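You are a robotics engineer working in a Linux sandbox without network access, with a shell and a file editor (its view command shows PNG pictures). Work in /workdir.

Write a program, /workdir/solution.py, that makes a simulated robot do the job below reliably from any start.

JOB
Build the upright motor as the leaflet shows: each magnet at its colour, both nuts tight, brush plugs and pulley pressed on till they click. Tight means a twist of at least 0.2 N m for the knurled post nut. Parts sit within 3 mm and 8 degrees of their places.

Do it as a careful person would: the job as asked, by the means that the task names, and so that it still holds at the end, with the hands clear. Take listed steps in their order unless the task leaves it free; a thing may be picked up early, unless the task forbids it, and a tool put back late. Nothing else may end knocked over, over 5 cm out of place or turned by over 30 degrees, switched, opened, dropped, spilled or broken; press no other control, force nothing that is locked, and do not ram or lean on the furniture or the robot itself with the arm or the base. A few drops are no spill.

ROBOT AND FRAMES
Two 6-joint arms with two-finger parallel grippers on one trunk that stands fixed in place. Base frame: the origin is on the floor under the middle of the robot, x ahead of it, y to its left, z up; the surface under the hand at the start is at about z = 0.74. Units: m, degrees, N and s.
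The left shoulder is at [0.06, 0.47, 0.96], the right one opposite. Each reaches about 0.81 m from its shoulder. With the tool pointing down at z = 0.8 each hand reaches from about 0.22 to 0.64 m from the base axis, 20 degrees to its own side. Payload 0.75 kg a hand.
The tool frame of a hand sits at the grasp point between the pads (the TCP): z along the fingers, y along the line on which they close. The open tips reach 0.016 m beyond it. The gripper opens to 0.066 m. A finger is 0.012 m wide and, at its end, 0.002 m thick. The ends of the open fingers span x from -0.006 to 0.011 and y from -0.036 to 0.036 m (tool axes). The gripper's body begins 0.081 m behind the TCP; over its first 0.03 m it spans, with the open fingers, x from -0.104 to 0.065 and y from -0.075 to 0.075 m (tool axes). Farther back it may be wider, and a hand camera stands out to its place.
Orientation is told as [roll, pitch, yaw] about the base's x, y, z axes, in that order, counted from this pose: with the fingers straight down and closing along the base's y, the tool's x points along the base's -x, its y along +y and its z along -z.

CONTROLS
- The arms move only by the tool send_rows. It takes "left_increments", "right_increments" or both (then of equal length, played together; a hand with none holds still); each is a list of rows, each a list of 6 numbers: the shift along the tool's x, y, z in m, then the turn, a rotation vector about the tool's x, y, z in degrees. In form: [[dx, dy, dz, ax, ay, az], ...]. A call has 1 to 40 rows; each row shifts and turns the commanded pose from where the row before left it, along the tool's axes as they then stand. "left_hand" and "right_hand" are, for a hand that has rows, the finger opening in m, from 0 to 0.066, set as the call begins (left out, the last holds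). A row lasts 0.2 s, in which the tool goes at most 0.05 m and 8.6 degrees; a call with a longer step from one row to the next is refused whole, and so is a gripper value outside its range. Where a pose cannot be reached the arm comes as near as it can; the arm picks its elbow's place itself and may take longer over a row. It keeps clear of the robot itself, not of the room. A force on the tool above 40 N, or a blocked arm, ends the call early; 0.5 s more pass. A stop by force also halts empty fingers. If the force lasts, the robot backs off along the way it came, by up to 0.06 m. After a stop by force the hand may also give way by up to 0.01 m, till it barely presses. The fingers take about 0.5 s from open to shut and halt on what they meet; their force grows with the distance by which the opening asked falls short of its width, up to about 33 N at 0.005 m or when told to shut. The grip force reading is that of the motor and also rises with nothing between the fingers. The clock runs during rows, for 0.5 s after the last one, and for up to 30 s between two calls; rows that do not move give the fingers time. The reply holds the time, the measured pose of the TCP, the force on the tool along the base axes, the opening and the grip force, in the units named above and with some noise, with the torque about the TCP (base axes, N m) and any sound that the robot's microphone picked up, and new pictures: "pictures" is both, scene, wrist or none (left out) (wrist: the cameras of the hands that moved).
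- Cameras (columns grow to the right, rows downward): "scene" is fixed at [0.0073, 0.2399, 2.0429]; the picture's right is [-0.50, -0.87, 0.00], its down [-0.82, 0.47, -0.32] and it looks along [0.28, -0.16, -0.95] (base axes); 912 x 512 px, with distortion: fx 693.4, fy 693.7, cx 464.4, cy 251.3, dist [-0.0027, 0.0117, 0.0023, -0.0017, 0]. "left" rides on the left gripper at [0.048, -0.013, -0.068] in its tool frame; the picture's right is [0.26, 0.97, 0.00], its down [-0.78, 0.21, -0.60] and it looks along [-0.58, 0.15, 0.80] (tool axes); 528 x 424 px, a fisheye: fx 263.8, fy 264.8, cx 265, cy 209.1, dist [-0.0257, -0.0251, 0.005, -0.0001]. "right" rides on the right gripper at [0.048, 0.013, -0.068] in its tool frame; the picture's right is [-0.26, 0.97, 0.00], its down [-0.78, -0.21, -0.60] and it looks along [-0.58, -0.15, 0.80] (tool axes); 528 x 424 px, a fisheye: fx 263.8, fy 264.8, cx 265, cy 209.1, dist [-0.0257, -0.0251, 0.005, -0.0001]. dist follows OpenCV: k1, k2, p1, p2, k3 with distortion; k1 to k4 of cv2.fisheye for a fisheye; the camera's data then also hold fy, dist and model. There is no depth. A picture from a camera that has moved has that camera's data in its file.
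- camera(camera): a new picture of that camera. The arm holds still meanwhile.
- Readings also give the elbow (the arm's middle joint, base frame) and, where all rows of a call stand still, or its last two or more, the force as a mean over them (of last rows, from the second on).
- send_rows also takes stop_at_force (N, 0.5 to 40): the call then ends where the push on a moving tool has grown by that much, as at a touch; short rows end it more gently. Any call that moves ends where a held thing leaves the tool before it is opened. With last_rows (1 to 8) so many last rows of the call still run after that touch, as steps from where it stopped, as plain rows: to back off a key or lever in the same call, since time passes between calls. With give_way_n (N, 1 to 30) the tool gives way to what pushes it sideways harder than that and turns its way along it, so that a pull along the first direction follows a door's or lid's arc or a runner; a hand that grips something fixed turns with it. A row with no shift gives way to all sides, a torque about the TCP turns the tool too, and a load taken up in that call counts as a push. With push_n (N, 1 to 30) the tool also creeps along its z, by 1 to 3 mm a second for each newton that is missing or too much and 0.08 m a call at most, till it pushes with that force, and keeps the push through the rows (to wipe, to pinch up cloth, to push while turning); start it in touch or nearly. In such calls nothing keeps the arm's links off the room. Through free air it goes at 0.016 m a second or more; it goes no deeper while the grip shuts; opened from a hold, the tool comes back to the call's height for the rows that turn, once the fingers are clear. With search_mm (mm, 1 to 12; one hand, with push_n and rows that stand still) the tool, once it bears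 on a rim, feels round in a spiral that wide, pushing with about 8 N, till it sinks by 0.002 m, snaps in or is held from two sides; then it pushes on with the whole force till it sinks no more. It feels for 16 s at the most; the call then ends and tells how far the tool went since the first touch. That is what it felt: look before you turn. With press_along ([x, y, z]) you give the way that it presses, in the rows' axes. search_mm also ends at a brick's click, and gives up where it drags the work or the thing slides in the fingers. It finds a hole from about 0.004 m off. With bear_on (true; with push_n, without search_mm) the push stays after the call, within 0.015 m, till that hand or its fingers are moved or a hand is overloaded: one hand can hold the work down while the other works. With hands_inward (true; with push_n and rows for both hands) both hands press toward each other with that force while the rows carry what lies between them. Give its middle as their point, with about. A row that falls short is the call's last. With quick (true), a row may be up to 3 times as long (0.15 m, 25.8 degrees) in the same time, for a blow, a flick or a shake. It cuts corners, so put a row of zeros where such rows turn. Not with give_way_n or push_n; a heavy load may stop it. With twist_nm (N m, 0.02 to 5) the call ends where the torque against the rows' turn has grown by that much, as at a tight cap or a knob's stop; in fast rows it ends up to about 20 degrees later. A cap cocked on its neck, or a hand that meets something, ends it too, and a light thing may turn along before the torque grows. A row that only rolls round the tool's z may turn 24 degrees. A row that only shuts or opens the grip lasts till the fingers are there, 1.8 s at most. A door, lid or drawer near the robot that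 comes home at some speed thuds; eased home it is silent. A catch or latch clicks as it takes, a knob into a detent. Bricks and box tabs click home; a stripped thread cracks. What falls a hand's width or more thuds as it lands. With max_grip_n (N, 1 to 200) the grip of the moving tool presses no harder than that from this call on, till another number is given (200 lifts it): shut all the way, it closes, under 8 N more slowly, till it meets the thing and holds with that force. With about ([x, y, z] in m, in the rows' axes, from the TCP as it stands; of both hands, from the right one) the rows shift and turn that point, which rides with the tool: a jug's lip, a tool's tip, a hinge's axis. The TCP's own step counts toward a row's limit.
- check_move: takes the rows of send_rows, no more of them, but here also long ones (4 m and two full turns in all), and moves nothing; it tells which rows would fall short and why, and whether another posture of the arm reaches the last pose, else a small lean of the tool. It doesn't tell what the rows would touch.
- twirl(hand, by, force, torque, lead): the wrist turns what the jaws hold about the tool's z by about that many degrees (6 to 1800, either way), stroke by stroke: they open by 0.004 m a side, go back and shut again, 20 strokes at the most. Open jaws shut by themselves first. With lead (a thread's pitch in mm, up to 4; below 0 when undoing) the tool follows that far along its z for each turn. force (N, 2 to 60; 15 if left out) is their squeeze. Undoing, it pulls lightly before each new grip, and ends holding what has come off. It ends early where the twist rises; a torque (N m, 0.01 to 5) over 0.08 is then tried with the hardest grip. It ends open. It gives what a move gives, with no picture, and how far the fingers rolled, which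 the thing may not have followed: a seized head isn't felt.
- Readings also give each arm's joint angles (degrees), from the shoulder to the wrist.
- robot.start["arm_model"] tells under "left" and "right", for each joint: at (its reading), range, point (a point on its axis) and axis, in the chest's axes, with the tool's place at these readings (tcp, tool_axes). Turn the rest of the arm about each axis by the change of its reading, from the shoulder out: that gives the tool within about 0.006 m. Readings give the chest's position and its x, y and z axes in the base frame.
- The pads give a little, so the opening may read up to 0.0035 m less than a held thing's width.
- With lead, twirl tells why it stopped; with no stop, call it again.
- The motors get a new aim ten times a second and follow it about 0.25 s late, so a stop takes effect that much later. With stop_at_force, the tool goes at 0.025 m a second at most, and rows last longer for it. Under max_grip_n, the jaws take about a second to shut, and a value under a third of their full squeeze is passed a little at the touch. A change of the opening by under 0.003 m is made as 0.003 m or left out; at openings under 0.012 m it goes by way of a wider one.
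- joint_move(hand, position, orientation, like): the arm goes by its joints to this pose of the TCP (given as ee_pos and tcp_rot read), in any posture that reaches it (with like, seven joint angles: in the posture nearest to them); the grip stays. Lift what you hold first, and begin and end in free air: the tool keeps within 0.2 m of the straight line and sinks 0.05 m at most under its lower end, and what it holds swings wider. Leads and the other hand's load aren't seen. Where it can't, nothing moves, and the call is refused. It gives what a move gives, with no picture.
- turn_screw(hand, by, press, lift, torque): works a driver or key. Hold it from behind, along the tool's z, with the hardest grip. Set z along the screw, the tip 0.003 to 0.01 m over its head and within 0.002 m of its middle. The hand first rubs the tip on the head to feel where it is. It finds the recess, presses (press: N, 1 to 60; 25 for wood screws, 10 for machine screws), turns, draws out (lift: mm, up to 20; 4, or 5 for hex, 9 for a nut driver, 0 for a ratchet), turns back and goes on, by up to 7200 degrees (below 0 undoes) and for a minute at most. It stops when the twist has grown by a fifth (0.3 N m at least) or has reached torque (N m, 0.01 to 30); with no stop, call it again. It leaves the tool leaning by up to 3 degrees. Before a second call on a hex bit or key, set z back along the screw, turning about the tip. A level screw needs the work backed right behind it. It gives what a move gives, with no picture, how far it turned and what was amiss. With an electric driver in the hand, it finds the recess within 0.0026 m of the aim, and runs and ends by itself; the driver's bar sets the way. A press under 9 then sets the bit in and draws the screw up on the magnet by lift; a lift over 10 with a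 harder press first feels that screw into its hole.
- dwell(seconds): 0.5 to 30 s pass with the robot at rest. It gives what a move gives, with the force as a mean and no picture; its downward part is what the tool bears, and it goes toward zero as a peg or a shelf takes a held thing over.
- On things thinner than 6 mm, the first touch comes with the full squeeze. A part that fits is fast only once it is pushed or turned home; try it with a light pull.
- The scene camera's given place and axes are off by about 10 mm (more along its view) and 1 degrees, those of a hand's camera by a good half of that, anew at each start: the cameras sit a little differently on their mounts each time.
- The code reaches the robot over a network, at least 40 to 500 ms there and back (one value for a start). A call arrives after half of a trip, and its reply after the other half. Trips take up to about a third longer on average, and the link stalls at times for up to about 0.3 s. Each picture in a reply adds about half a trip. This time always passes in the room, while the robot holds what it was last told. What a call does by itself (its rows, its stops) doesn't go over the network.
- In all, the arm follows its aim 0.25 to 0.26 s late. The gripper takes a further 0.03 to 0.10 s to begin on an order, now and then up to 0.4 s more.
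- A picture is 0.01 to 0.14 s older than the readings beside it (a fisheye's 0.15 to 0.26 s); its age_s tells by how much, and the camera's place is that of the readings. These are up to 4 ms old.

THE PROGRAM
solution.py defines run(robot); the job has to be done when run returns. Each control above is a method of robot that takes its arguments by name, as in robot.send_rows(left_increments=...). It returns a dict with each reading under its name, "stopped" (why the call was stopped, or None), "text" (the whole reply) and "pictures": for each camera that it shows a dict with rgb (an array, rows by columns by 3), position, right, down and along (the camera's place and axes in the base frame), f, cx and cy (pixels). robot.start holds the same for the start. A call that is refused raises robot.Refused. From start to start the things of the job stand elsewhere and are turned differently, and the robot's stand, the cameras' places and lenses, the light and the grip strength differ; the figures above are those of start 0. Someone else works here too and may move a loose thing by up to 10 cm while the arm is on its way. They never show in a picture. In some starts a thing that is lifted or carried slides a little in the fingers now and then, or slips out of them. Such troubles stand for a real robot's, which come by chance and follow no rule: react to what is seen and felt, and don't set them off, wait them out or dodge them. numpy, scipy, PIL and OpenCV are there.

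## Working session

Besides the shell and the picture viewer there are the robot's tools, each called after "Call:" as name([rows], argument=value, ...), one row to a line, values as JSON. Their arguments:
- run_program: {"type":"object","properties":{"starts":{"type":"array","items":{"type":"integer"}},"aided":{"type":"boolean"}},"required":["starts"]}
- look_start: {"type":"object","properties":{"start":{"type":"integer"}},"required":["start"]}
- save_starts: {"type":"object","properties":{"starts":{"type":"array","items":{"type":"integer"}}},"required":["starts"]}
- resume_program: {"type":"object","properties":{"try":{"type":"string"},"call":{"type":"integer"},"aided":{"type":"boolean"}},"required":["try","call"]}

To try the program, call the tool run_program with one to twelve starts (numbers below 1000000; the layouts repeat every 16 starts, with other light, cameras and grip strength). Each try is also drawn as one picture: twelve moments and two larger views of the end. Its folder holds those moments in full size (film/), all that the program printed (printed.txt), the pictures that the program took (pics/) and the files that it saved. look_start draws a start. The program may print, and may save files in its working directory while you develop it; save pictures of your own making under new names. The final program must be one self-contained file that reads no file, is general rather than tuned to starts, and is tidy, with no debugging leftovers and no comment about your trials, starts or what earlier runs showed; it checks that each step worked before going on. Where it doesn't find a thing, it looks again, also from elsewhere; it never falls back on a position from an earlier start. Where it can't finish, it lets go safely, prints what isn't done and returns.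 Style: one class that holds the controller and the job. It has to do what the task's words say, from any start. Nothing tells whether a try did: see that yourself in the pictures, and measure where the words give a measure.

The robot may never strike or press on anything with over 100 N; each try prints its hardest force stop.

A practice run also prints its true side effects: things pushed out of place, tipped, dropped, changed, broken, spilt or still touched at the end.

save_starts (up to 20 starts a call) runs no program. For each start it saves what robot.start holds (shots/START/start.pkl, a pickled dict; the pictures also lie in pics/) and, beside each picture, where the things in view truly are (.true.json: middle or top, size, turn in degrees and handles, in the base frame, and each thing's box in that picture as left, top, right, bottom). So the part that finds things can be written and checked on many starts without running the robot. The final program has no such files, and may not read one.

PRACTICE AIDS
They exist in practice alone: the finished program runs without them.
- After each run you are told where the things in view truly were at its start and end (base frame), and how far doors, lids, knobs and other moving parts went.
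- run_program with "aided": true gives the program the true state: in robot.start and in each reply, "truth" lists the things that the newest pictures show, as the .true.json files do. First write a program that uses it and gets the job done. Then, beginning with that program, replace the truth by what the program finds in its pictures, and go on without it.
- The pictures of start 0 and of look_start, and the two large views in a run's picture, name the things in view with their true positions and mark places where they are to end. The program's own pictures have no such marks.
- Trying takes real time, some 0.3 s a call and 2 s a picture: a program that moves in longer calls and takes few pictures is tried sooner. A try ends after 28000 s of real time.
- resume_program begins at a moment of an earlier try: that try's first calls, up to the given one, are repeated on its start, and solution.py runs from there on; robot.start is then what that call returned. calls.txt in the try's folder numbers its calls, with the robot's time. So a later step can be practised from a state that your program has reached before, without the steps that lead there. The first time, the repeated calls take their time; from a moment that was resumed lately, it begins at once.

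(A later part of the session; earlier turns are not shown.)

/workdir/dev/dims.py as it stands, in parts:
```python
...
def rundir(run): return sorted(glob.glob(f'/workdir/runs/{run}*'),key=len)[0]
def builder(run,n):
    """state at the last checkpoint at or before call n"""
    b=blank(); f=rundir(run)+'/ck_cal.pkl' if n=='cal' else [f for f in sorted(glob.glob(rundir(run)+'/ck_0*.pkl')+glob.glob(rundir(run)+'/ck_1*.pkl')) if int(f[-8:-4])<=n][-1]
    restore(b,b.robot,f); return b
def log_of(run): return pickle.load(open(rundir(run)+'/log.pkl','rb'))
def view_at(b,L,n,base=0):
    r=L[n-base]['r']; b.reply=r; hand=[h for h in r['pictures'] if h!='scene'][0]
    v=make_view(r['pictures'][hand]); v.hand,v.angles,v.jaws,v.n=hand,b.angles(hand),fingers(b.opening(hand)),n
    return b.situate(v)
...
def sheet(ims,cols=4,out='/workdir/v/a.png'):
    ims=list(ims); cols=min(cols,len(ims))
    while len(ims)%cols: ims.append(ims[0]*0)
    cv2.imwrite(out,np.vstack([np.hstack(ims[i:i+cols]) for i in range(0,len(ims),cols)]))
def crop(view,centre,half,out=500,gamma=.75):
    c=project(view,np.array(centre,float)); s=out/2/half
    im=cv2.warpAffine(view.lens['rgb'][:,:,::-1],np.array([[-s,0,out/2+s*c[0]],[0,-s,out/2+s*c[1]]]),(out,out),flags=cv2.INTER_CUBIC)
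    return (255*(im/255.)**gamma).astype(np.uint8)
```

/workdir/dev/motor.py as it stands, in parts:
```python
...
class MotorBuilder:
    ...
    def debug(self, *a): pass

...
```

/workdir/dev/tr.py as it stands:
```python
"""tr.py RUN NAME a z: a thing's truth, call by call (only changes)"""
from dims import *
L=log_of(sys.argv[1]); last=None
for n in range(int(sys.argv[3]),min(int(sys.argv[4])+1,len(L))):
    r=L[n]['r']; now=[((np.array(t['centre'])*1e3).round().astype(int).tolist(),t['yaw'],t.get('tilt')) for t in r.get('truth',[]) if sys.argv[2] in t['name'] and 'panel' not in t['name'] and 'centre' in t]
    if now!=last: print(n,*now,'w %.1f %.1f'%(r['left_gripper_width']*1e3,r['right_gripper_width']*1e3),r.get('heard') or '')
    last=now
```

Call:
run_program(starts=[1,3,4,8,9], aided=true)

```text
start 1: the program ran to its end; ended at 1862 s after 602 calls; force stops 0; side effects: none; picture: runs/041_start1/film.png
truly, at the start (base frame, m): steel yoke ring middle [0.58, 0.232, 0.756], turned 121.0 degrees; red magnet middle [0.427, 0.123, 0.759], turned -6.0 degrees; blue magnet middle [0.359, 0.124, 0.759], turned -163.0 degrees; copper armature middle [0.626, 0.103, 0.789], turned 138.0 degrees; white thrust collar middle [0.402, -0.092, 0.744], turned 176.0 degrees; brown bearing bridge middle [0.342, 0.006, 0.744], turned -86.0 degrees; knurled post nut middle [0.345, -0.098, 0.746], turned 29.0 degrees; knurled post nut middle [0.385, -0.148, 0.746], turned -160.0 degrees; black brush plug middle [0.605, -0.185, 0.746], turned -48.0 degrees; black brush plug middle [0.459, -0.092, 0.746], turned 155.0 degrees; yellow drive pulley middle [0.556, -0.091, 0.746], turned -134.0 degrees; motor foot middle [0.5, 0.01, 0.786],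 turned -90.0 degrees; blue mailer right inner wall middle [0.477, 0.336, 0.741], turned to 0.0 degrees (shut 90.0, open 0.0); blue mailer right wall top middle [0.477, 0.37, 0.741], turned to 0.0 degrees (shut 90.0, open 0.0); blue mailer right front ear middle [0.385, 0.413, 0.741], turned to -0.0 degrees (shut 90.0, open 0.0); blue mailer right outer wall middle [0.477, 0.405, 0.741], turned to 0.0 degrees (shut 90.0, open 0.0)
truly, at the end (base frame, m): steel yoke ring middle [0.499, 0.01, 0.77], turned 92.0 degrees; red magnet middle [0.421, 0.142, 0.746], turned 132.0 degrees; blue magnet middle [0.501, -0.008, 0.776], turned -88.0 degrees; copper armature middle [0.626, 0.103, 0.789], turned 138.0 degrees; white thrust collar middle [0.402, -0.092, 0.744], turned 176.0 degrees; brown bearing bridge middle [0.342, 0.006, 0.744], turned -86.0 degrees; knurled post nut middle [0.378, 0.096, 0.752], turned 131.0 degrees; knurled post nut middle [0.5, 0.056, 0.835], turned 118.0 degrees; black brush plug middle [0.605, -0.185, 0.746], turned -48.0 degrees; black brush plug middle [0.459, -0.092, 0.746], turned 155.0 degrees; yellow drive pulley middle [0.556, -0.091, 0.746], turned -134.0 degrees; blue mailer right inner wall middle [0.477, 0.336, 0.741], turned to 0.0 degrees (shut 90.0, open 0.0); blue mailer right wall top middle [0.477, 0.37, 0.741], turned to 0.0 degrees (shut 90.0, open 0.0); blue mailer right back ear middle [0.569, 0.413, 0.741], turned to 0.0 degrees (shut 90.0, open 0.0); blue mailer right outer wall middle [0.477, 0.405, 0.741], turned to 0.0 degrees (shut 90.0, open 0.0); blue mailer right lid wing middle [0.662, 0.425, 0.741], turned to 0.0 degrees (shut 90.0, open 0.0)
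truly, parts that move: blue mailer right inner wall turns from 90 (shut) to 0 (open) degrees: 0 at the start, 0 to 0 on the way, 0 at the end; blue mailer right wall top turns from 90 (shut) to 0 (open) degrees: 0 at the start, 0 to 0 on the way, 0 at the end; blue mailer right front ear turns from 90 (shut) to 0 (open) degrees: -0 at the start, -0 to -0 on the way, -0 at the end; blue mailer right outer wall turns from 90 (shut) to 0 (open) degrees: 0 at the start, 0 to 0 on the way, 0 at the end; blue mailer front wall turns from 90 (shut) to 0 (open) degrees: 0 at the start, 0 to 0 on the way, 0 at the end; blue mailer right back ear turns from 90 (shut) to 0 (open) degrees: 0 at the start, 0 to 0 on the way, 0 at the end; blue mailer right lid wing turns from 90 (shut) to 0 (open) degrees: 0 at the start, 0 to 0 on the way, 0 at the end
red magnet: the red magnet is not where it was
red magnet: the red magnet is not where it was
red magnet: the red magnet is not where it was
red magnet: the red magnet was not gripped well
red magnet: the red magnet was not gripped well
red magnet: the red magnet was not gripped well
red magnet FAILED
right nut: the right nut is not where it was
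right nut: the right nut is not where it was
right nut: the right nut is nowhere to be seen
right nut: the right nut is nowhere to be seen
right nut: the right nut is nowhere to be seen
right nut: the right nut is nowhere to be seen
right nut FAILED
time 1861.8 calls 603

start 3: the program ran to its end; ended at 1956 s after 584 calls; force stops 0; side effects: none; picture: runs/041_start3/film.png
truly, at the start (base frame, m): steel yoke ring middle [0.33, 0.095, 0.756], turned 106.0 degrees; red magnet middle [0.369, 0.251, 0.759], turned -68.0 degrees; blue magnet middle [0.432, 0.161, 0.759], turned -71.0 degrees; copper armature middle [0.427, 0.267, 0.789], turned -91.0 degrees; white thrust collar middle [0.32, 0.011, 0.744], turned -51.0 degrees; brown bearing bridge middle [0.568, 0.235, 0.744], turned -121.0 degrees; knurled post nut middle [0.388, -0.074, 0.746], turned 125.0 degrees; knurled post nut middle [0.337, -0.056, 0.746], turned -14.0 degrees; black brush plug middle [0.512, -0.05, 0.746], turned 151.0 degrees; black brush plug middle [0.47, -0.067, 0.746], turned -77.0 degrees; yellow drive pulley middle [0.339, -0.154, 0.746], turned -6.0 degrees; motor foot middle [0.45, 0.06, 0.786], turned -90.0 degrees; drilled parts block middle [0.552, -0.028, 0.751], turned -82.0 degrees
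truly, at the end (base frame, m): steel yoke ring middle [0.45, 0.06, 0.77], turned 108.0 degrees; red magnet middle [0.45, 0.079, 0.776], turned 88.0 degrees; blue magnet middle [0.45, 0.04, 0.776], turned -89.0 degrees; copper armature middle [0.427, 0.267, 0.789], turned -91.0 degrees; white thrust collar middle [0.32, 0.011, 0.744], turned -51.0 degrees; brown bearing bridge middle [0.568, 0.235, 0.744], turned -121.0 degrees; knurled post nut middle [0.45, 0.106, 0.835], turned 135.0 degrees; knurled post nut middle [0.361, 0.21, 0.753], turned 171.0 degrees; black brush plug middle [0.512, -0.05, 0.746], turned 151.0 degrees; black brush plug middle [0.47, -0.067, 0.746], turned -77.0 degrees; yellow drive pulley middle [0.339, -0.154, 0.746], turned -6.0 degrees; blue mailer right inner wall middle [0.427, 0.386, 0.741], turned to 0.0 degrees (shut 90.0, open 0.0); blue mailer right back ear middle [0.519, 0.463, 0.741], turned to 0.0 degrees (shut 90.0, open 0.0); blue mailer right wall top middle [0.427, 0.42, 0.741], turned to 0.0 degrees (shut 90.0, open 0.0); blue mailer right lid wing middle [0.612, 0.475, 0.741], turned to 0.0 degrees (shut 90.0, open 0.0); blue mailer right outer wall middle [0.427, 0.455, 0.741], turned to 0.0 degrees (shut 90.0, open 0.0)
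truly, parts that move: blue mailer right front ear turns from 90 (shut) to 0 (open) degrees: -0 at the start, -0 to -0 on the way, -0 at the end; blue mailer right inner wall turns from 90 (shut) to 0 (open) degrees: 0 at the start, 0 to 0 on the way, 0 at the end; blue mailer right wall top turns from 90 (shut) to 0 (open) degrees: 0 at the start, 0 to 0 on the way, 0 at the end; blue mailer right outer wall turns from 90 (shut) to 0 (open) degrees: 0 at the start, 0 to 0 on the way, 0 at the end; blue mailer front wall turns from 90 (shut) to 0 (open) degrees: 0 at the start, 0 to 0 on the way, 0 at the end; blue mailer right back ear turns from 90 (shut) to 0 (open) degrees: 0 at the start, 0 to 0 on the way, 0 at the end; blue mailer right lid wing turns from 90 (shut) to 0 (open) degrees: 0 at the start, 0 to 0 on the way, 0 at the end
right nut: the right nut is nowhere to be seen
right nut: the right nut is nowhere to be seen
right nut: the right nut is nowhere to be seen
right nut: the right nut is nowhere to be seen
right nut: the right nut is nowhere to be seen
right nut: the right nut is nowhere to be seen
right nut FAILED
time 1956.1 calls 585

start 4: the program ran to its end; ended at 2469 s after 758 calls; force stops 0; side effects: none; picture: runs/041_start4/film.png
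truly, at the start (base frame, m): steel yoke ring middle [0.342, 0.388, 0.756], turned 135.0 degrees; red magnet middle [0.299, 0.183, 0.759], turned -119.0 degrees; blue magnet middle [0.353, 0.193, 0.759], turned -15.0 degrees; copper armature middle [0.557, 0.292, 0.789], turned 120.0 degrees; white thrust collar middle [0.563, 0.118, 0.744], turned 3.0 degrees; brown bearing bridge middle [0.448, 0.233, 0.744], turned -172.0 degrees; knurled post nut middle [0.303, 0.067, 0.746], turned 91.0 degrees; knurled post nut middle [0.381, -0.017, 0.746], turned 111.0 degrees; black brush plug middle [0.512, -0.035, 0.746], turned -60.0 degrees; black brush plug middle [0.529, 0.071, 0.746], turned 76.0 degrees; yellow drive pulley middle [0.391, -0.082, 0.746], turned 170.0 degrees; motor foot middle [0.45, 0.11, 0.786], turned -90.0 degrees; blue mailer right inner wall middle [0.427, 0.436, 0.741], turned to 0.0 degrees (shut 90.0, open 0.0); drilled parts block middle [0.585, 0.01, 0.751], turned -90.0 degrees; blue mailer right wall top middle [0.427, 0.47, 0.741], turned to 0.0 degrees (shut 90.0, open 0.0); blue mailer right outer wall middle [0.427, 0.505, 0.741], turned to 0.0 degrees (shut 90.0, open 0.0)
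truly, at the end (base frame, m): steel yoke ring middle [0.449, 0.11, 0.77], turned 93.0 degrees; red magnet middle [0.45, 0.114, 0.776], turned 60.0 degrees; blue magnet middle [0.449, 0.09, 0.776], turned -89.0 degrees; copper armature middle [0.557, 0.292, 0.789], turned 120.0 degrees; white thrust collar middle [0.563, 0.118, 0.744], turned 3.0 degrees; brown bearing bridge middle [0.448, 0.233, 0.744], turned -172.0 degrees; knurled post nut middle [0.39, 0.293, 0.753], turned -111.0 degrees; knurled post nut middle [0.45, 0.156, 0.835], turned 89.0 degrees; black brush plug middle [0.512, -0.035, 0.746], turned -60.0 degrees; black brush plug middle [0.529, 0.071, 0.746], turned 76.0 degrees; yellow drive pulley middle [0.391, -0.082, 0.746], turned 170.0 degrees; blue mailer right inner wall middle [0.427, 0.436, 0.741], turned to 0.0 degrees (shut 90.0, open 0.0); blue mailer right back ear middle [0.519, 0.513, 0.741], turned to 0.0 degrees (shut 90.0, open 0.0); blue mailer right wall top middle [0.427, 0.47, 0.741], turned to 0.0 degrees (shut 90.0, open 0.0); blue mailer right lid wing middle [0.612, 0.525, 0.741], turned to 0.0 degrees (shut 90.0, open 0.0); blue mailer right outer wall middle [0.427, 0.505, 0.741], turned to 0.0 degrees (shut 90.0, open 0.0)
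truly, parts that move: blue mailer right inner wall turns from 90 (shut) to 0 (open) degrees: 0 at the start, 0 to 0 on the way, 0 at the end; blue mailer right wall top turns from 90 (shut) to 0 (open) degrees: 0 at the start, 0 to 0 on the way, 0 at the end; blue mailer right outer wall turns from 90 (shut) to 0 (open) degrees: 0 at the start, 0 to 0 on the way, 0 at the end; blue mailer right front ear turns from 90 (shut) to 0 (open) degrees: -0 at the start, -0 to -0 on the way, -0 at the end; blue mailer front wall turns from 90 (shut) to 0 (open) degrees: 0 at the start, 0 to 0 on the way, 0 at the end; blue mailer right back ear turns from 90 (shut) to 0 (open) degrees: 0 at the start, 0 to 0 on the way, 0 at the end; blue mailer right lid wing turns from 90 (shut) to 0 (open) degrees: 0 at the start, 0 to 0 on the way, 0 at the end
red magnet: the red magnet is not between the fingers any more
red magnet: the red magnet has turned between the fingers
red magnet: the red magnet is not between the fingers any more
red magnet: the red magnet is nowhere to be seen
red magnet: the red magnet is nowhere to be seen
red magnet: the red magnet is nowhere to be seen
red magnet FAILED
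right nut: the right nut is nowhere to be seen
right nut: the right nut is nowhere to be seen
right nut: the right nut is nowhere to be seen
right nut: the right nut is nowhere to be seen
right nut: the right nut is nowhere to be seen
right nut: the right nut is nowhere to be seen
right nut FAILED
time 2468.6 calls 759

start 8: the program ran to its end; ended at 2153 s after 688 calls; force stops 0; side effects: none; picture: runs/041_start8/film.png
truly, at the start (base frame, m): steel yoke ring middle [0.409, 0.143, 0.756], turned -75.0 degrees; red magnet middle [0.318, 0.187, 0.759], turned 162.0 degrees; blue magnet middle [0.29, 0.12, 0.759], turned -140.0 degrees; copper armature middle [0.326, -0.274, 0.789], turned -118.0 degrees; white thrust collar middle [0.319, -0.211, 0.744], turned 79.0 degrees; brown bearing bridge middle [0.534, 0.1, 0.744], turned -73.0 degrees; knurled post nut middle [0.273, -0.207, 0.746], turned -55.0 degrees; knurled post nut middle [0.255, -0.136, 0.746], turned -110.0 degrees; black brush plug middle [0.46, 0.052, 0.746], turned 172.0 degrees; black brush plug middle [0.451, -0.183, 0.746], turned 53.0 degrees; yellow drive pulley middle [0.384, -0.23, 0.746], turned -81.0 degrees; motor foot middle [0.4, -0.04, 0.786], turned -90.0 degrees; blue mailer right inner wall middle [0.377, 0.286, 0.741], turned to 0.0 degrees (shut 90.0, open 0.0); blue mailer right wall top middle [0.377, 0.32, 0.741], turned to 0.0 degrees (shut 90.0, open 0.0); blue mailer right outer wall middle [0.377, 0.355, 0.741], turned to 0.0 degrees (shut 90.0, open 0.0); drilled parts block middle [0.535, -0.14, 0.751], turned -90.0 degrees
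truly, at the end (base frame, m): steel yoke ring middle [0.396, -0.04, 0.77], turned -134.0 degrees; red magnet middle [0.365, -0.164, 0.746], turned -166.0 degrees; blue magnet middle [0.396, -0.059, 0.776], turned -89.0 degrees; copper armature middle [0.326, -0.274, 0.789], turned -118.0 degrees; white thrust collar middle [0.319, -0.211, 0.744], turned 79.0 degrees; brown bearing bridge middle [0.534, 0.1, 0.744], turned -73.0 degrees; knurled post nut middle [0.397, 0.006, 0.835], turned -138.0 degrees; knurled post nut middle [0.34, 0.171, 0.753], turned 69.0 degrees; black brush plug middle [0.46, 0.052, 0.746], turned 172.0 degrees; black brush plug middle [0.451, -0.183, 0.746], turned 53.0 degrees; yellow drive pulley middle [0.384, -0.23, 0.746], turned -81.0 degrees; blue mailer right inner wall middle [0.377, 0.286, 0.741], turned to 0.0 degrees (shut 90.0, open 0.0); blue mailer right back ear middle [0.469, 0.363, 0.741], turned to 0.0 degrees (shut 90.0, open 0.0); blue mailer right wall top middle [0.377, 0.32, 0.741], turned to 0.0 degrees (shut 90.0, open 0.0); blue mailer right lid wing middle [0.562, 0.375, 0.741], turned to 0.0 degrees (shut 90.0, open 0.0); blue mailer right outer wall middle [0.377, 0.355, 0.741], turned to 0.0 degrees (shut 90.0, open 0.0)
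truly, parts that move: blue mailer right inner wall turns from 90 (shut) to 0 (open) degrees: 0 at the start, 0 to 0 on the way, 0 at the end; blue mailer right wall top turns from 90 (shut) to 0 (open) degrees: 0 at the start, 0 to 0 on the way, 0 at the end; blue mailer right outer wall turns from 90 (shut) to 0 (open) degrees: 0 at the start, 0 to 0 on the way, 0 at the end; blue mailer right front ear turns from 90 (shut) to 0 (open) degrees: -0 at the start, -0 to -0 on the way, -0 at the end; blue mailer front wall turns from 90 (shut) to 0 (open) degrees: 0 at the start, 0 to 0 on the way, 0 at the end; blue mailer right back ear turns from 90 (shut) to 0 (open) degrees: 0 at the start, 0 to 0 on the way, 0 at the end; blue mailer right lid wing turns from 90 (shut) to 0 (open) degrees: 0 at the start, 0 to 0 on the way, 0 at the end
red magnet: the red magnet was not gripped well
red magnet: the red magnet was not gripped well
red magnet: the red magnet is not where it was
red magnet: the red magnet is not where it was
red magnet: the red magnet was not gripped well
red magnet: the red magnet was not gripped well
red magnet FAILED
right nut: the right nut is nowhere to be seen
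right nut: the right nut is nowhere to be seen
right nut: the right nut is nowhere to be seen
right nut: the right nut is nowhere to be seen
right nut: the right nut is nowhere to be seen
right nut: the right nut is nowhere to be seen
right nut FAILED
time 2153.3 calls 689

start 9: the program ran to its end; ended at 1968 s after 644 calls; force stops 0; side effects: none; picture: runs/041_start9/film.png
truly, at the start (base frame, m): steel yoke ring middle [0.413, 0.035, 0.756], turned -66.0 degrees; red magnet middle [0.321, 0.116, 0.759], turned 63.0 degrees; blue magnet middle [0.295, -0.019, 0.759], turned 26.0 degrees; copper armature middle [0.357, -0.229, 0.789], turned -50.0 degrees; white thrust collar middle [0.295, -0.169, 0.744], turned -121.0 degrees; brown bearing bridge middle [0.572, 0.007, 0.744], turned -50.0 degrees; knurled post nut middle [0.311, -0.116, 0.746], turned -106.0 degrees; knurled post nut middle [0.385, -0.298, 0.746], turned -3.0 degrees; black brush plug middle [0.478, -0.191, 0.746], turned -141.0 degrees; black brush plug middle [0.468, -0.315, 0.746], turned -63.0 degrees; yellow drive pulley middle [0.429, -0.247, 0.746], turned 14.0 degrees; motor foot middle [0.45, -0.09, 0.786], turned -90.0 degrees; blue mailer right inner wall middle [0.427, 0.236, 0.741], turned to 0.0 degrees (shut 90.0, open 0.0); blue mailer right wall top middle [0.427, 0.27, 0.741], turned to 0.0 degrees (shut 90.0, open 0.0); drilled parts block middle [0.585, -0.19, 0.751], turned -90.0 degrees; blue mailer right front ear middle [0.335, 0.313, 0.741], turned to -0.0 degrees (shut 90.0, open 0.0)
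truly, at the end (base frame, m): steel yoke ring middle [0.45, -0.09, 0.77], turned -80.0 degrees; red magnet middle [0.452, -0.001, 0.746], turned 176.0 degrees; blue magnet middle [0.45, -0.11, 0.776], turned -90.0 degrees; copper armature middle [0.357, -0.229, 0.789], turned -50.0 degrees; white thrust collar middle [0.295, -0.169, 0.744], turned -121.0 degrees; brown bearing bridge middle [0.572, 0.007, 0.744], turned -50.0 degrees; knurled post nut middle [0.332, 0.089, 0.753], turned 151.0 degrees; knurled post nut middle [0.45, -0.044, 0.835], turned -168.0 degrees; black brush plug middle [0.478, -0.191, 0.746], turned -141.0 degrees; black brush plug middle [0.468, -0.315, 0.746], turned -63.0 degrees; yellow drive pulley middle [0.429, -0.247, 0.746], turned 14.0 degrees; blue mailer right back ear middle [0.519, 0.313, 0.741], turned to 0.0 degrees (shut 90.0, open 0.0); blue mailer right inner wall middle [0.427, 0.236, 0.741], turned to 0.0 degrees (shut 90.0, open 0.0); blue mailer right lid wing middle [0.612, 0.325, 0.741], turned to 0.0 degrees (shut 90.0, open 0.0); blue mailer right wall top middle [0.427, 0.27, 0.741], turned to 0.0 degrees (shut 90.0, open 0.0); blue mailer right outer wall middle [0.427, 0.305, 0.741], turned to 0.0 degrees (shut 90.0, open 0.0)
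truly, parts that move: blue mailer right inner wall turns from 90 (shut) to 0 (open) degrees: 0 at the start, 0 to 0 on the way, 0 at the end; blue mailer right wall top turns from 90 (shut) to 0 (open) degrees: 0 at the start, 0 to 0 on the way, 0 at the end; blue mailer right front ear turns from 90 (shut) to 0 (open) degrees: -0 at the start, -0 to -0 on the way, -0 at the end; blue mailer right outer wall turns from 90 (shut) to 0 (open) degrees: 0 at the start, 0 to 0 on the way, 0 at the end; blue mailer front wall turns from 90 (shut) to 0 (open) degrees: 0 at the start, 0 to 0 on the way, 0 at the end; blue mailer left front ear turns from 90 (shut) to 0 (open) degrees: -0 at the start, -0 to -0 on the way, -0 at the end; blue mailer right back ear turns from 90 (shut) to 0 (open) degrees: 0 at the start, 0 to 0 on the way, 0 at the end; blue mailer right lid wing turns from 90 (shut) to 0 (open) degrees: 0 at the start, 0 to 0 on the way, 0 at the end
red magnet: the red magnet was not gripped well
red magnet: the red magnet was not gripped well
red magnet: the red magnet was not gripped well
red magnet: the red magnet was not gripped well
red magnet: the red magnet was not gripped well
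red magnet: the red magnet was not gripped well
red magnet FAILED
left nut: the left nut is not where it was
right nut: the right nut is not where it was
right nut: the right nut is nowhere to be seen
right nut: the right nut is nowhere to be seen
right nut: the right nut is nowhere to be seen
right nut: the right nut is nowhere to be seen
right nut: the right nut is nowhere to be seen
right nut FAILED
time 1968.1 calls 645
```

```bash
cd /workdir
for s in 1 3 9; do echo == $s; W=140 dev/g 041_start$s 0 999 'spotted.*right nut|UPSET right' | sed -n 2,7p; done; ./py dev/tr.py 041_start3 nut 300 330 | tail -3; cat > /tmp/t5.py <<'E'
from dims import *
ims=[]
for run in ('041_start3','041_start9','041_start4'):
    L=log_of(run); D=open(rundir(run)+'/debug.txt').read().split('\n'); u=[int(l.split()[0]) for l in D if 'UPSET right' in l][0]
    n=[int(l.split()[0]) for l in D if ' spotted ' in l and int(l.split()[0])>u][0]; b=builder(run,n)
    ks=[k for k in range(u,n+1) if L[k]['r'].get('pictures')][-4:]
    for k in ks:
        v=view_at(b,L,k); t=[t for t in L[k]['r']['truth'] if 'nut' in t['name'] and t['centre'][2]<.8]
        if not t: ims.append(np.zeros((330,330,3),np.uint8)); continue
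        t=t[0]; print(run,k,t['centre'],t['yaw'],t['tilt'],t['size']); ims.append(crop(v,np.array(t['centre'])*1e3,32,330))
sheet(ims)
E
./py /tmp/t5.py
```

```text
== 1
362 UPSET right nut 5.6
391 spotted sup 0.62 n 74 right nut 0.47 [-260.52 216.91 6.41] 0.0
391 spotted sup 0.82 n 97 right nut 0.63 [-240.7 148.46 12.13] 90.0
402 spotted sup 0.38 n 243 right nut 0.36 [-119.7 89.43 6.34] 0.0
402 spotted sup 0.59 n 99 right nut 0.49 [-317.85 287.38 12.15] 90.0
413 spotted sup 0.31 n 350 right nut 0.29 [-305.79 381.36 6.71] 180.0
== 3
274 UPSET right nut 5.48
302 spotted sup 0.47 n 393 right nut 0.4 [-89.32 151.94 5.94] 0.0
302 spotted sup 0.44 n 100 right nut 0.38 [-228.87 277.66 11.48] 90.0
349 spotted sup 0.54 n 406 right nut 0.42 [-89.92 148.18 6.66] 0.0
349 spotted sup 0.35 n 177 right nut 0.25 [-210.66 -264.88 12.08] 90.0
396 spotted sup 0.52 n 415 right nut 0.42 [-89.78 147.76 6.77] 0.0
== 9
369 UPSET right nut 5.52
398 spotted sup 0.57 n 95 right nut 0.52 [-247.32 322.58 6.36] 0.0
409 spotted sup 0.47 n 283 right nut 0.37 [-118.13 172.67 6.73] 180.0
409 spotted sup 0.46 n 166 right nut 0.35 [-270.64 462.32 12.04] 90.0
456 spotted sup 0.48 n 391 right nut 0.42 [-118.65 176.51 6.16] 0.0
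456 spotted sup 0.64 n 187 right nut 0.4 [-206.91 266.22 12.11] 90.0
300 ([450, 106, 835], 135.0, 0) ([361, 210, 753], 171.0, 90) w 65.9 49.8 
041_start3 296 [0.361, 0.21, 0.753] 171.0 90 [0.025, 0.025, 0.013]
041_start3 298 [0.361, 0.21, 0.753] 171.0 90 [0.025, 0.025, 0.013]
041_start3 300 [0.361, 0.21, 0.753] 171.0 90 [0.025, 0.025, 0.013]
041_start3 302 [0.361, 0.21, 0.753] 171.0 90 [0.025, 0.025, 0.013]
041_start9 392 [0.332, 0.089, 0.753] 151.0 90 [0.025, 0.025, 0.013]
041_start9 394 [0.332, 0.089, 0.753] 151.0 90 [0.025, 0.025, 0.013]
041_start9 396 [0.332, 0.089, 0.753] 151.0 90 [0.025, 0.025, 0.013]
041_start9 398 [0.332, 0.089, 0.753] 151.0 90 [0.025, 0.025, 0.013]
041_start4 470 [0.39, 0.293, 0.753] -111.0 90 [0.025, 0.025, 0.013]
041_start4 472 [0.39, 0.293, 0.753] -111.0 90 [0.025, 0.025, 0.013]
041_start4 474 [0.39, 0.293, 0.753] -111.0 90 [0.025, 0.025, 0.013]
041_start4 476 [0.39, 0.293, 0.753] -111.0 90 [0.025, 0.025, 0.013]
```

View /workdir/v/a.png

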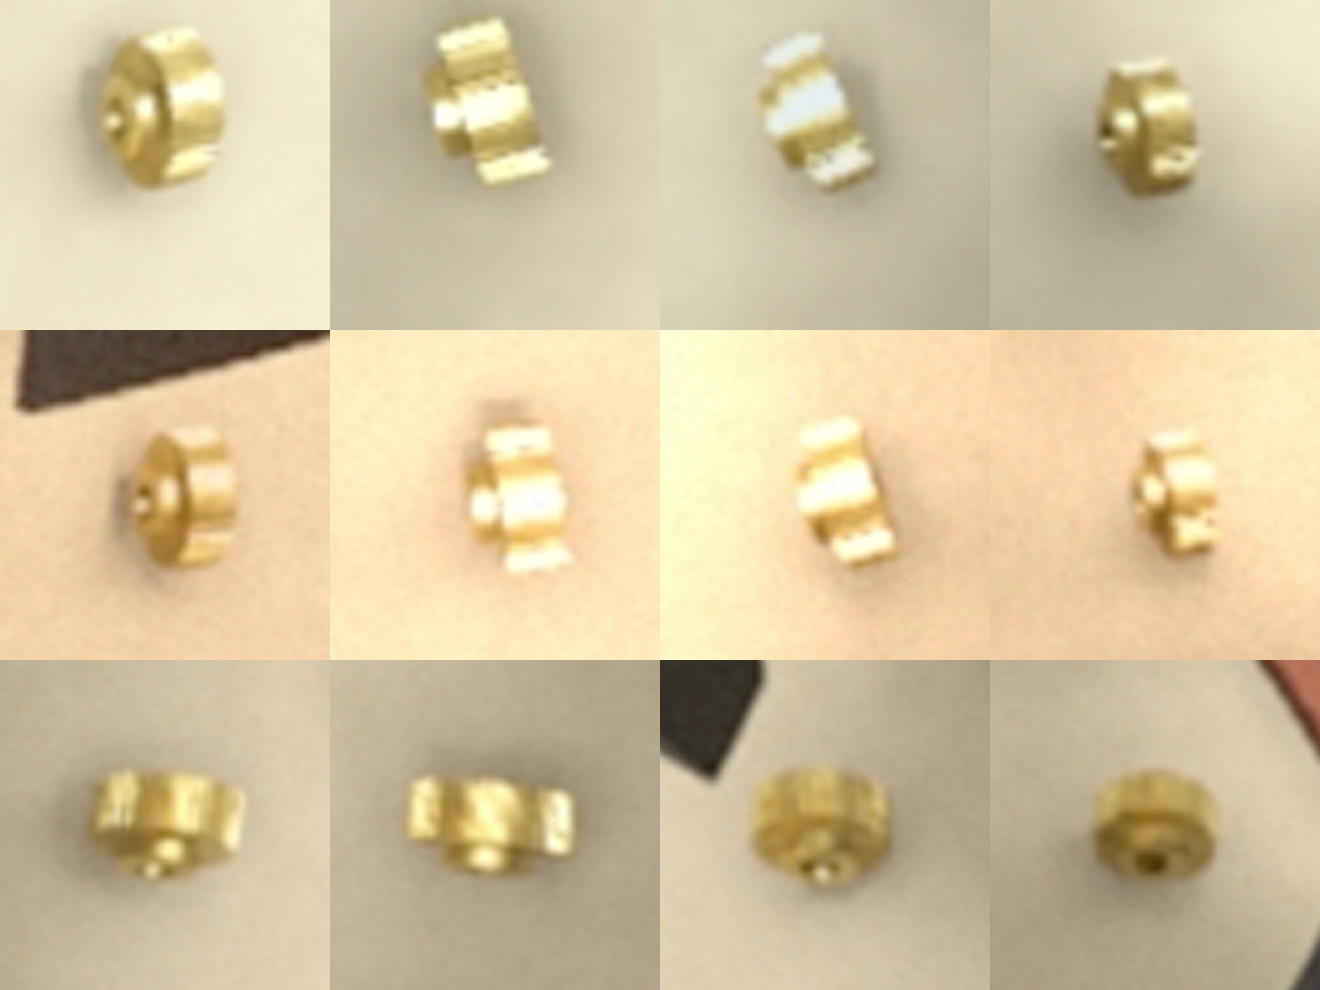

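```bash
cd /workdir && sed -n 40,191p src/c_vision.py
```

```text
def visible_edges(view, body, pose, others=()):
    """Points on the edges in sight, their pixels, their normals in the picture and their weights."""
    eye = apply(invert(pose), view.camera[:3, 3])
    edges = outline(body, eye)
    edges = edges[~hidden(body, edges[:, :3], eye)]
    edges = edges[in_sight(view, apply(pose, edges[:, :3]), others)]
    points = apply(pose, edges[:, :3])
    pixels = project(view, points)
    along = (project(view, points + 0.05 * edges[:, 3:6] @ pose[:3, :3].T) - pixels) / 0.05
    scale = length(along) + 1e-9
    return points, pixels, along[:, ::-1] * [1, -1] / scale[:, None], edges[:, 6] * np.minimum(scale / 1.5, 1)


def hue_first(colours):
    return (colours - 0.75 * colours.mean(-1, keepdims=True)).astype(np.float32)


def nearest_edges(view, pixels, normals, reach, vivid=False):
    """Distance along each normal to the best edge in the picture, and that edge's strength."""
    steps = np.arange(-reach - 1.5, reach + 1.51, 0.5)
    across = pixels[:, None] + steps[None, :, None] * normals[:, None]
    profile = sum(colours_at(view, across + k * (normals[:, ::-1] * [-1, 1])[:, None]) for k in (-1, 0, 1)) / 3
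    profile = hue_first(profile) if vivid else profile
    slope, steps = length(profile[:, 4:] - profile[:, :-4]) / 2, steps[2:-2]
    middle = slope[:, 1:-1]
    peak = (middle >= slope[:, :-2]) & (middle > slope[:, 2:]) & (middle > 3)
    merit = np.where(peak, np.minimum(middle, 30) ** 0.7 * np.exp(-0.5 * (steps[1:-1] / (0.7 * reach)) ** 2), 0)
    i, k = np.arange(len(pixels)), merit.argmax(1) + 1
    a, b, c = slope[i, k - 1], slope[i, k], slope[i, k + 1]
    distance = steps[k] + np.clip(0.25 * (a - c) / np.minimum(a - 2 * b + c, -1e-6), -0.25, 0.25)
    return distance, np.where(merit.max(1) > 0, b, 0)


def edge_maps(view, blur, vivid):
    """Edge strength in eight directions, blurred by so many pixels."""
    image = hue_first(view.smooth) if vivid else view.smooth
    gx, gy = (cv2.Sobel(image, cv2.CV_32F, *order, scale=1 / 8) for order in ((1, 0), (0, 1)))
    xx, yy, xy = (gx * gx).sum(2), (gy * gy).sum(2), (gx * gy).sum(2)
    strength = np.sqrt(xx + yy)
    strength = np.clip((strength - 1.5) / (strength + 6), 0, 1)
    maps = [(strength * (np.maximum(((xx - yy) * c + 2 * xy * s) / (xx + yy + 1e-6), 0) ** 2 - 0.2))
            for c, s in (polar(1, 45 * k).astype(np.float32) for k in range(8))]
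    return np.stack([cv2.GaussianBlur(m, (0, 0), blur) for m in maps])


def search(view, body, poses, shifts, blur, others=(), samples=100):
    """Each of the poses under the shift that matches the picture best, the best match first."""
    maps, matches = edge_maps(view, blur, body[0].vivid), []
    for pose in poses:
        found, scores = visible_edges(view, body, pose, others), np.zeros(len(shifts))
        if len(found[0]) > 5:
            stride = -(-len(found[0]) // samples)
            points, _, normals, weights = (a[::stride] for a in found)
            way = np.round(np.arctan2(normals[:, 1], normals[:, 0]) * 8 / np.pi).astype(int) % 8
            pixels = project(view, points + shifts[:, None])
            inside = in_picture(view, pixels)
            u, v = np.moveaxis(np.where(inside[..., None], pixels + 0.5, 0).astype(int), -1, 0)
            scores = (maps[way, v, u] * inside) @ weights / (weights.sum() + 5 / stride)
        matches.append((scores.max(), shift(*shifts[scores.argmax()]) @ pose))
    return [pose for _, pose in sorted(matches, key=lambda match: -match[0])]


def fit(views, body, pose, spread, others=(), frame=None, prior=None, reaches=(4, 3, 2, 2)):
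    """Fits a body's edges to the pictures. Spread is how far it may lie from the prior, along and about the frame.

    The result tells the pose, the share of the edges that were found there, and the weight of those in sight.
    """
    prior = pose if prior is None else prior
    frame = prior if frame is None else frame
    back, stiffness = invert(frame), 1 / np.square(spread, dtype=float)
    state = to_six(back @ pose @ invert(prior) @ frame)
    result = Record(pose=pose, support=0.0, seen=0.0)
    for reach in reaches:
        rows = [np.zeros((0, 9))]
        for view in views:
            points, pixels, normals, weights = visible_edges(view, body, result.pose, others)
            if len(points):
                gain = np.stack([((project(view, points + 0.05 * axis) - pixels) * normals).sum(1) / 0.05
                                 for axis in frame[:3, :3].T], 1)
                rows.append(np.c_[gain, np.radians(np.cross(apply(back, points) - state[:3], gain)),
                                  np.transpose(nearest_edges(view, pixels, normals, reach, body[0].vivid)), weights])
        rows = np.vstack(rows)
        if len(rows) < 6:
            return Record(pose=result.pose, support=0.0, seen=0.0)
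        gain, (distance, strength, weights) = rows[:, :6], rows[:, 6:].T
        step = np.zeros(6)
        for scale in reach / np.arange(1, 5):
            trust = weights * np.minimum(strength, 16) / 16 / (1 + ((distance - gain @ step) / scale) ** 2)
            step = np.linalg.solve(gain.T @ (gain * trust[:, None]) + np.diag(stiffness),
                                   gain.T @ (trust * distance) - stiffness * state)
        state = to_six(shift(*(state[:3] + step[:3])) @ from_six([0, 0, 0, *step[3:]]) @ from_six([0, 0, 0, *state[3:]]))
        matched = (strength > 4) * np.exp(-((distance - gain @ step) / 1.1) ** 4)
        result = Record(pose=frame @ from_six(state) @ back @ prior, support=weights @ matched / weights.sum(),
                        seen=weights.sum())
    return result


def best_fit(views, body, poses, spread, others=(), **options):
    return max((fit(views, body, pose, spread, others, **options) for pose in poses),
               key=lambda found: found.support * found.seen / (found.seen + 10))


def table_map(view, corner, size, cell, height):
    """The picture laid onto a level plane: log colours by cell, and which cells are in sight."""
    x, y = np.meshgrid(*(corner[i] + cell * np.arange(size[i]) for i in (0, 1)), indexing='ij')
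    points = np.stack([x, y, np.full(x.shape, height)], -1)
    coarse = points[1::3, 1::3]
    seen = in_sight(view, coarse.reshape(-1, 3), pad=1.5).reshape(coarse.shape[:2]).astype(np.float32)
    return np.log(colours_at(view, project(view, points)) + 6), cv2.resize(seen, x.shape[::-1]) > 0.99


def edge_plan(views, corner, size, height):
    """The pictures' edges laid onto a level plane and averaged, as complex numbers with twice their direction."""
    total, count = 0, 0.3
    for view in views:
        image, seen = table_map(view, corner, size, CELL, height)
        slopes = cv2.Sobel(image, cv2.CV_32F, 0, 1, scale=1 / 8) + 1j * cv2.Sobel(image, cv2.CV_32F, 1, 0, scale=1 / 8)
        edges, eye = (slopes ** 2).sum(-1), view.camera[:3, 3] - [*corner, height]
        squares = np.add.outer(*((CELL * np.arange(size[i]) - eye[i]) ** 2 for i in (0, 1))) + eye[2] ** 2
        weight = (seen * (250 ** 2 / squares) ** 2).astype(np.float32)
        total, count = total + weight * edges / (np.abs(edges) + 0.1 ** 2), count + weight
    return np.pad(total / count, MARGIN)


def match_on_plan(plan_at, body, pose):
    """How well a body's edges, seen from above, match the plans when it is shifted to each of their cells."""
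    eye = apply(invert(pose), [0, 0, 1e4])
    edges = outline(body, eye)
    edges = edges[~hidden(body, edges[:, :3], eye)]
    ways = edges[:, 3:6] @ pose[:2, :3].T @ [1, 1j]
    level = np.flatnonzero(np.abs(ways) > 0.7)
    level, total = level[::len(level) // 60 + 1], 0
    for (x, y, z), way in zip(apply(pose, edges[level, :3]), ways[level]):
        plan, (i, j) = plan_at(2 * round(z / 2)), np.round([x / CELL, y / CELL]).astype(int) + MARGIN
        total = total - (plan[i:i - 2 * MARGIN, j:j - 2 * MARGIN] * np.complex64(way.conjugate() ** 2)).real
    return total / len(level)


def tint(view, body, pose, others=()):
    """A body's colour against the table around it, in logs; None where too little of it is in sight."""
    skin, eye = skin_of(body), apply(invert(pose), view.camera[:3, 3])
    middle = skin.mean(0)
    points = apply(pose, skin + (middle - skin) / length(middle - skin)[:, None] * 0.9)
    points = points[in_sight(view, points, others) & ~hidden(body, skin, eye)]
    around = apply(pose, middle) * [1, 1, 0] + lattice((100, 100, 0), (10, 10, 1)) + [0, 0, apply(pose, skin)[:, 2].min()]
    around = around[in_sight(view, around, others)]
    if min(len(points), len(around)) > 12:
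        return np.subtract(*(np.median(np.log(colours_at(view, project(view, p)) + 6), 0) for p in (points, around)))
    return None
```

```bash
cd /workdir && for s in 9 8 4; do echo == $s; W=130 dev/g 041_start$s 60 230 'magnet|at grasp|shut|MISHAP|held|set down' | grep -v 'neighbour\|blue' | awk '/UPSET/{f=1} f' | head -32; done; ./py dev/tr.py 041_start9 'red magnet' 70 150 | head -30
```

```text
== 9
72 UPSET red magnet 6.84
77 rest sup 0.86 n 100 red magnet [-0.47 0.05 0.59 0. 0. -0.82]
79 rest sup 0.81 n 105 red magnet [-0.38 -0.25 0.6 0. 0. -0.11]
80 at grasp [-0.29 -0.78 1.19 0.01 0.01 0.06] -1.05 -28.42 63.1 [-0.1, -0.2, 2.3]
81 shut 35.4 33.2 [-0.5, 1.6, 4.3]
83 held sup 0.79 n 102 [0.27 0. 0. 0.06 -0.01 -0.11] loose [0.27 -0. -0.06] slide 0.0 False
86 held sup 0.82 n 101 [-0.39 -0.19 -0. -0.06 -0.01 -0.27] loose [-0.38 -0.22 -0.23] slide 0.0 False
89 set down [-3.77 0.11 -1.43 0.33 0.25 -0.39]
100 spotted sup 0.17 n 338 red magnet 0.09 [-15.99 129.25 19.33] 0.0
100 spotted sup 0.65 n 488 red magnet 0.57 [-3.18 119.94 5.66] 90.0
100 route red magnet [('l', 1.6), ('l', 1.7), ('r', 4.3), ('r', 8.9)] 12.0 12.0 36.8
102 rest sup 0.78 n 180 red magnet [0.65 -0.42 -0.44 -0.04 -0.01 -0.]
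104 rest sup 0.77 n 185 red magnet [0.85 -0.21 -0.77 -0.04 -0.01 -0.]
107 at grasp [0.69 -0.27 0.14 -0.04 0.64 0.06] -0.2 2.17 42.2 [-5.9, 8.1, 4.9]
109 shut 5.1 32.7 [-1.1, 0.4, 11.3]
110 MISHAP the red magnet was not gripped well
119 spotted sup 0.20 n 337 red magnet 0.13 [-8.74 123.31 19.29] 0.0
119 spotted sup 0.73 n 458 red magnet 0.66 [2.64 115.48 5.68] 90.0
119 route red magnet [('l', 3.4), ('l', 2.6), ('r', 4.5), ('r', 8.9)] 32.1 32.1 36.8
122 rest sup 0.83 n 160 red magnet [0.38 0.33 -0.27 0.31 -0.07 -0.]
125 rest sup 0.88 n 162 red magnet [0.09 -0.07 -0.14 0.04 -0.01 -0.]
128 at grasp [-0.9 -0.25 -0.51 0.27 0.5 -0.07] -0.06 2.33 41.7 [-6.8, 5.2, 4.2]
130 shut 6.0 33.0 [-2.1, 3.3, 11.1]
131 MISHAP the red magnet was not gripped well
140 spotted sup 0.20 n 348 red magnet 0.12 [-8.54 114.23 19.25] 0.0
140 spotted sup 0.73 n 470 red magnet 0.66 [3.32 107.85 5.65] 90.0
140 route red magnet [('l', 2.9), ('l', 2.4), ('r', 4.4), ('r', 8.9)] 23.2 23.2 36.8
142 rest sup 0.83 n 175 red magnet [0.99 -0.31 -1.35 -0.06 0.01 -0.]
144 rest sup 0.86 n 176 red magnet [0.78 0.01 -0.82 -0.08 0.02 0.]
146 at grasp [0.6 -0.84 -0.16 0.45 -0.22 -0.09] 0.12 2.53 41.8 [-2.8, 2.1, 4.2]
148 shut 5.6 32.7 [-4.1, 4.2, 13.3]
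149 MISHAP the red magnet was not gripped well
== 8
76 UPSET red magnet 6.73
79 rest sup 0.94 n 110 red magnet [0.47 0.43 0.12 0. 0. -1.]
81 rest sup 0.90 n 124 red magnet [-0.02 0.11 0.07 0. 0. -0.02]
83 at grasp [-0.52 0.65 -0.85 -0.1 0.22 0.1] 0.15 -27.89 63.0 [-3.6, 2.4, 2.5]
84 shut 35.3 32.9 [1.3, -1.2, 3.2]
86 held sup 0.80 n 117 [-0.17 -0.05 -0. 0.12 -0. -0.08] loose [-0.18 -0.02 0.18] slide -0.0 False
89 held sup 0.85 n 119 [-0.31 0.3 0. 0.31 0.01 -0.14] loose [-0.37 0.42 0.67] slide 0.0 False
94 set down [-1.35 -1.75 0.18 0.06 0.13 -0.37]
105 spotted sup 0.18 n 340 red magnet 0.02 [33.56 152.35 18.37] 0.0
105 spotted sup 0.72 n 522 red magnet 0.6 [32.16 151.16 4.54] 90.0
105 route red magnet [('l', 1.8), ('l', 1.6), ('r', 5.0), ('r', 9.0)] 12.0 12.0 36.8
107 rest sup 0.59 n 183 red magnet [0.46 -0.15 -0.3 0.14 0.03 -0.]
109 rest sup 0.80 n 185 red magnet [0.48 -0.19 -0.85 -0.03 -0.01 -0.]
111 at grasp [0.12 -0.06 0.23 -0.12 -0.06 -0.18] -0.24 2.4 42.5 [-6.3, 5.7, 7.7]
113 shut 6.8 8.0 [-0.4, 0.6, 8.2]
114 MISHAP the red magnet was not gripped well
123 spotted sup 0.18 n 337 red magnet 0.11 [24.27 152.42 18.45] 0.0
123 spotted sup 0.80 n 478 red magnet 0.71 [34.42 144.42 4.57] 90.0
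123 route red magnet [('l', 2.2), ('l', 1.7), ('r', 5.0), ('r', 9.0)] 15.57 15.57 36.8
126 rest sup 0.78 n 182 red magnet [1.05 -0.34 -0.85 0.27 -0.06 0.]
129 rest sup 0.81 n 184 red magnet [0.78 -0.12 -0.71 0.15 -0.03 -0.]
131 at grasp [-0.14 -1.01 0.47 0.03 -0.2 -0.17] -0.22 2.94 41.8 [-1.5, 2.3, 4.3]
133 shut 8.6 32.9 [1.1, -0.6, 12.0]
134 MISHAP the red magnet was not gripped well
143 spotted sup 0.20 n 341 red magnet 0.13 [23.36 149.75 18.42] 0.0
143 spotted sup 0.81 n 492 red magnet 0.72 [33.84 142.12 4.56] 90.0
143 route red magnet [('l', 2.3), ('l', 1.6), ('r', 5.0), ('r', 9.0)] 15.57 15.57 36.8
146 rest sup 0.75 n 184 red magnet [0.43 0.51 0.57 0.08 0.02 -0.]
153 rest sup 0.67 n 185 red magnet [-0.16 -0.12 -0.2 -0.17 -0.04 -0.]
154 at grasp [0.6 0.4 -0.9 -0.11 -0.14 0.01] 0.68 2.99 42.1 [0.9, -0.5, 1.7]
156 shut 35.3 33.2 [-2.8, 2.8, 6.9]
158 held sup 0.72 n 169 [0.11 0.08 -0. -0.14 0.01 0.13] loose [0.17 0.16 0.42] slide -0.0 False
== 4
70 UPSET red magnet 7.34
74 rest sup 0.87 n 92 red magnet [1.6 1.2 -0.07 -0. -0. -0.4]
76 rest sup 0.78 n 101 red magnet [-0.66 -0.05 0.21 -0. -0. 0.79]
77 at grasp [1.63 0.59 -0.23 -0.05 0.18 0.05] 1.23 -28.59 48.0 [2.1, -0.3, 2.2]
78 shut 35.4 32.6 [1.5, -0.2, 4.8]
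80 held sup 0.77 n 98 [-0.09 0.06 0. -0.03 0.01 -0.05] loose [-0.08 0.04 -0.22] slide -0.0 False
83 held sup 0.78 n 98 [-0.05 0.1 -0. -0.02 0. 0.6] loose [-0.05 0.12 0.27] slide 0.0 False
87 set down [-5.22 0.79 0.51 0.05 0.43 -0.67]
98 spotted sup 0.19 n 325 red magnet 0.1 [15.54 211.62 18.56] 0.0
98 spotted sup 0.78 n 469 red magnet 0.69 [28.69 210.58 5.09] 90.0
98 route red magnet [('l', 4.1), ('l', 2.9), ('l', 1.6), ('l', 4.1)] 41.47 50.0 36.8
101 rest sup 0.84 n 167 red magnet [-0.2 -0.31 -1.45 -0.27 -0.06 -0.]
105 rest sup 0.83 n 158 red magnet [-0.3 0.24 -0.06 -0.04 -0.01 -0.]
108 at grasp [-0.64 0.27 -0.87 0.07 0.15 -0.21] 1.11 1.84 41.8 [-3.4, 0.1, 5.0]
110 shut 35.4 33.6 [-5.6, 1.8, 9.3]
112 held sup 0.72 n 123 [-0.42 0.17 0. -0.01 0.01 0.18] loose [-0.41 0.12 -0.36] slide 0.0 False
113 stopped  7 (left hand): the held thing left the tool
114 MISHAP the red magnet is not between the fingers any more
123 spotted sup 0.21 n 297 red magnet 0.03 [6.65 186.7 18.55] 0.0
123 spotted sup 0.67 n 468 red magnet 0.57 [5.28 186.58 5.15] 90.0
123 route red magnet [('l', 3.4), ('l', 4.1), ('l', 1.6), ('l', 4.1)] 41.47 50.0 36.8
125 rest sup 0.68 n 182 red magnet [-0.66 -1.45 -0.26 0.27 0.06 0.]
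131 rest sup 0.62 n 184 red magnet [-0.91 -0.06 0.75 -0.02 -0. 0.]
134 at grasp [0.32 -1.17 -2.39 1. -0. -0.11] 2.24 2.07 41.8 [-4.9, 1.9, 7.2]
136 shut 35.4 33.2 [-7.5, 3.0, 12.6]
138 held sup 0.54 n 167 [0.06 0.1 -0. -0.04 0.01 0.97] loose [-0.02 0.02 -0.55] slide 0.0 False
138 held sup 0.61 n 166 [-0.36 -0.1 0. -0.16 1.84 1.31] loose [-0.33 -0.07 0.22] slide -0.0 True
141 held sup 0.83 n 166 [-0.18 -0.12 -0. 0.02 0. 0.36] loose [-0.23 -0.16 -0.08] slide 0.0 False
146 set down [0.36 -1.09 1.19 0.06 -0.47 0.1]
148 route red magnet [('l', 0.9), ('l', 1.7)] 10.0 3.01 36.8
152 rest sup 0.84 n 106 red magnet [-3.06 -0.61 0.2 -0. -0. -1.]
155 rest sup 0.79 n 120 red magnet [0.13 -0.09 0.13 -0. 0. 0.59]
70 w 66.0 66.0 
77 ([321, 116, 759], 63.0, 0) w 66.0 66.0 
81 ([320, 117, 760], 63.0, 0) w 35.4 66.0 
82 ([319, 119, 778], 63.0, 1) w 35.4 66.0 
84 ([448, 30, 890], 171.0, 90) w 35.4 66.0 
85 ([447, 30, 775], 171.0, 90) w 35.4 66.0 
87 ([447, 31, 752], 169.0, 90) w 35.4 66.0 
88 ([450, 30, 755], 169.0, 90) w 35.4 66.0 
89 ([450, 30, 749], 171.0, 90) w 35.4 66.0 
90 ([447, 30, 746], -9.0, 90) w 40.5 66.0 
105 ([449, 30, 746], 171.0, 90) w 42.3 66.0 
109 ([459, 25, 754], 171.0, 90) w 5.1 66.0 
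110 ([453, 26, 746], 169.0, 90) w 42.2 66.0 
127 ([450, 26, 746], -10.0, 90) w 41.5 66.0 
130 ([447, 21, 754], -36.0, 108) w 6.0 66.0 
131 ([454, 18, 746], 180.0, 90) w 41.0 66.0 
146 ([451, 18, 746], 1.0, 90) w 41.8 66.0 
148 ([446, 12, 753], -20.0, 105) w 5.6 66.0 
149 ([449, 11, 746], 8.0, 90) w 41.0 66.0 
```

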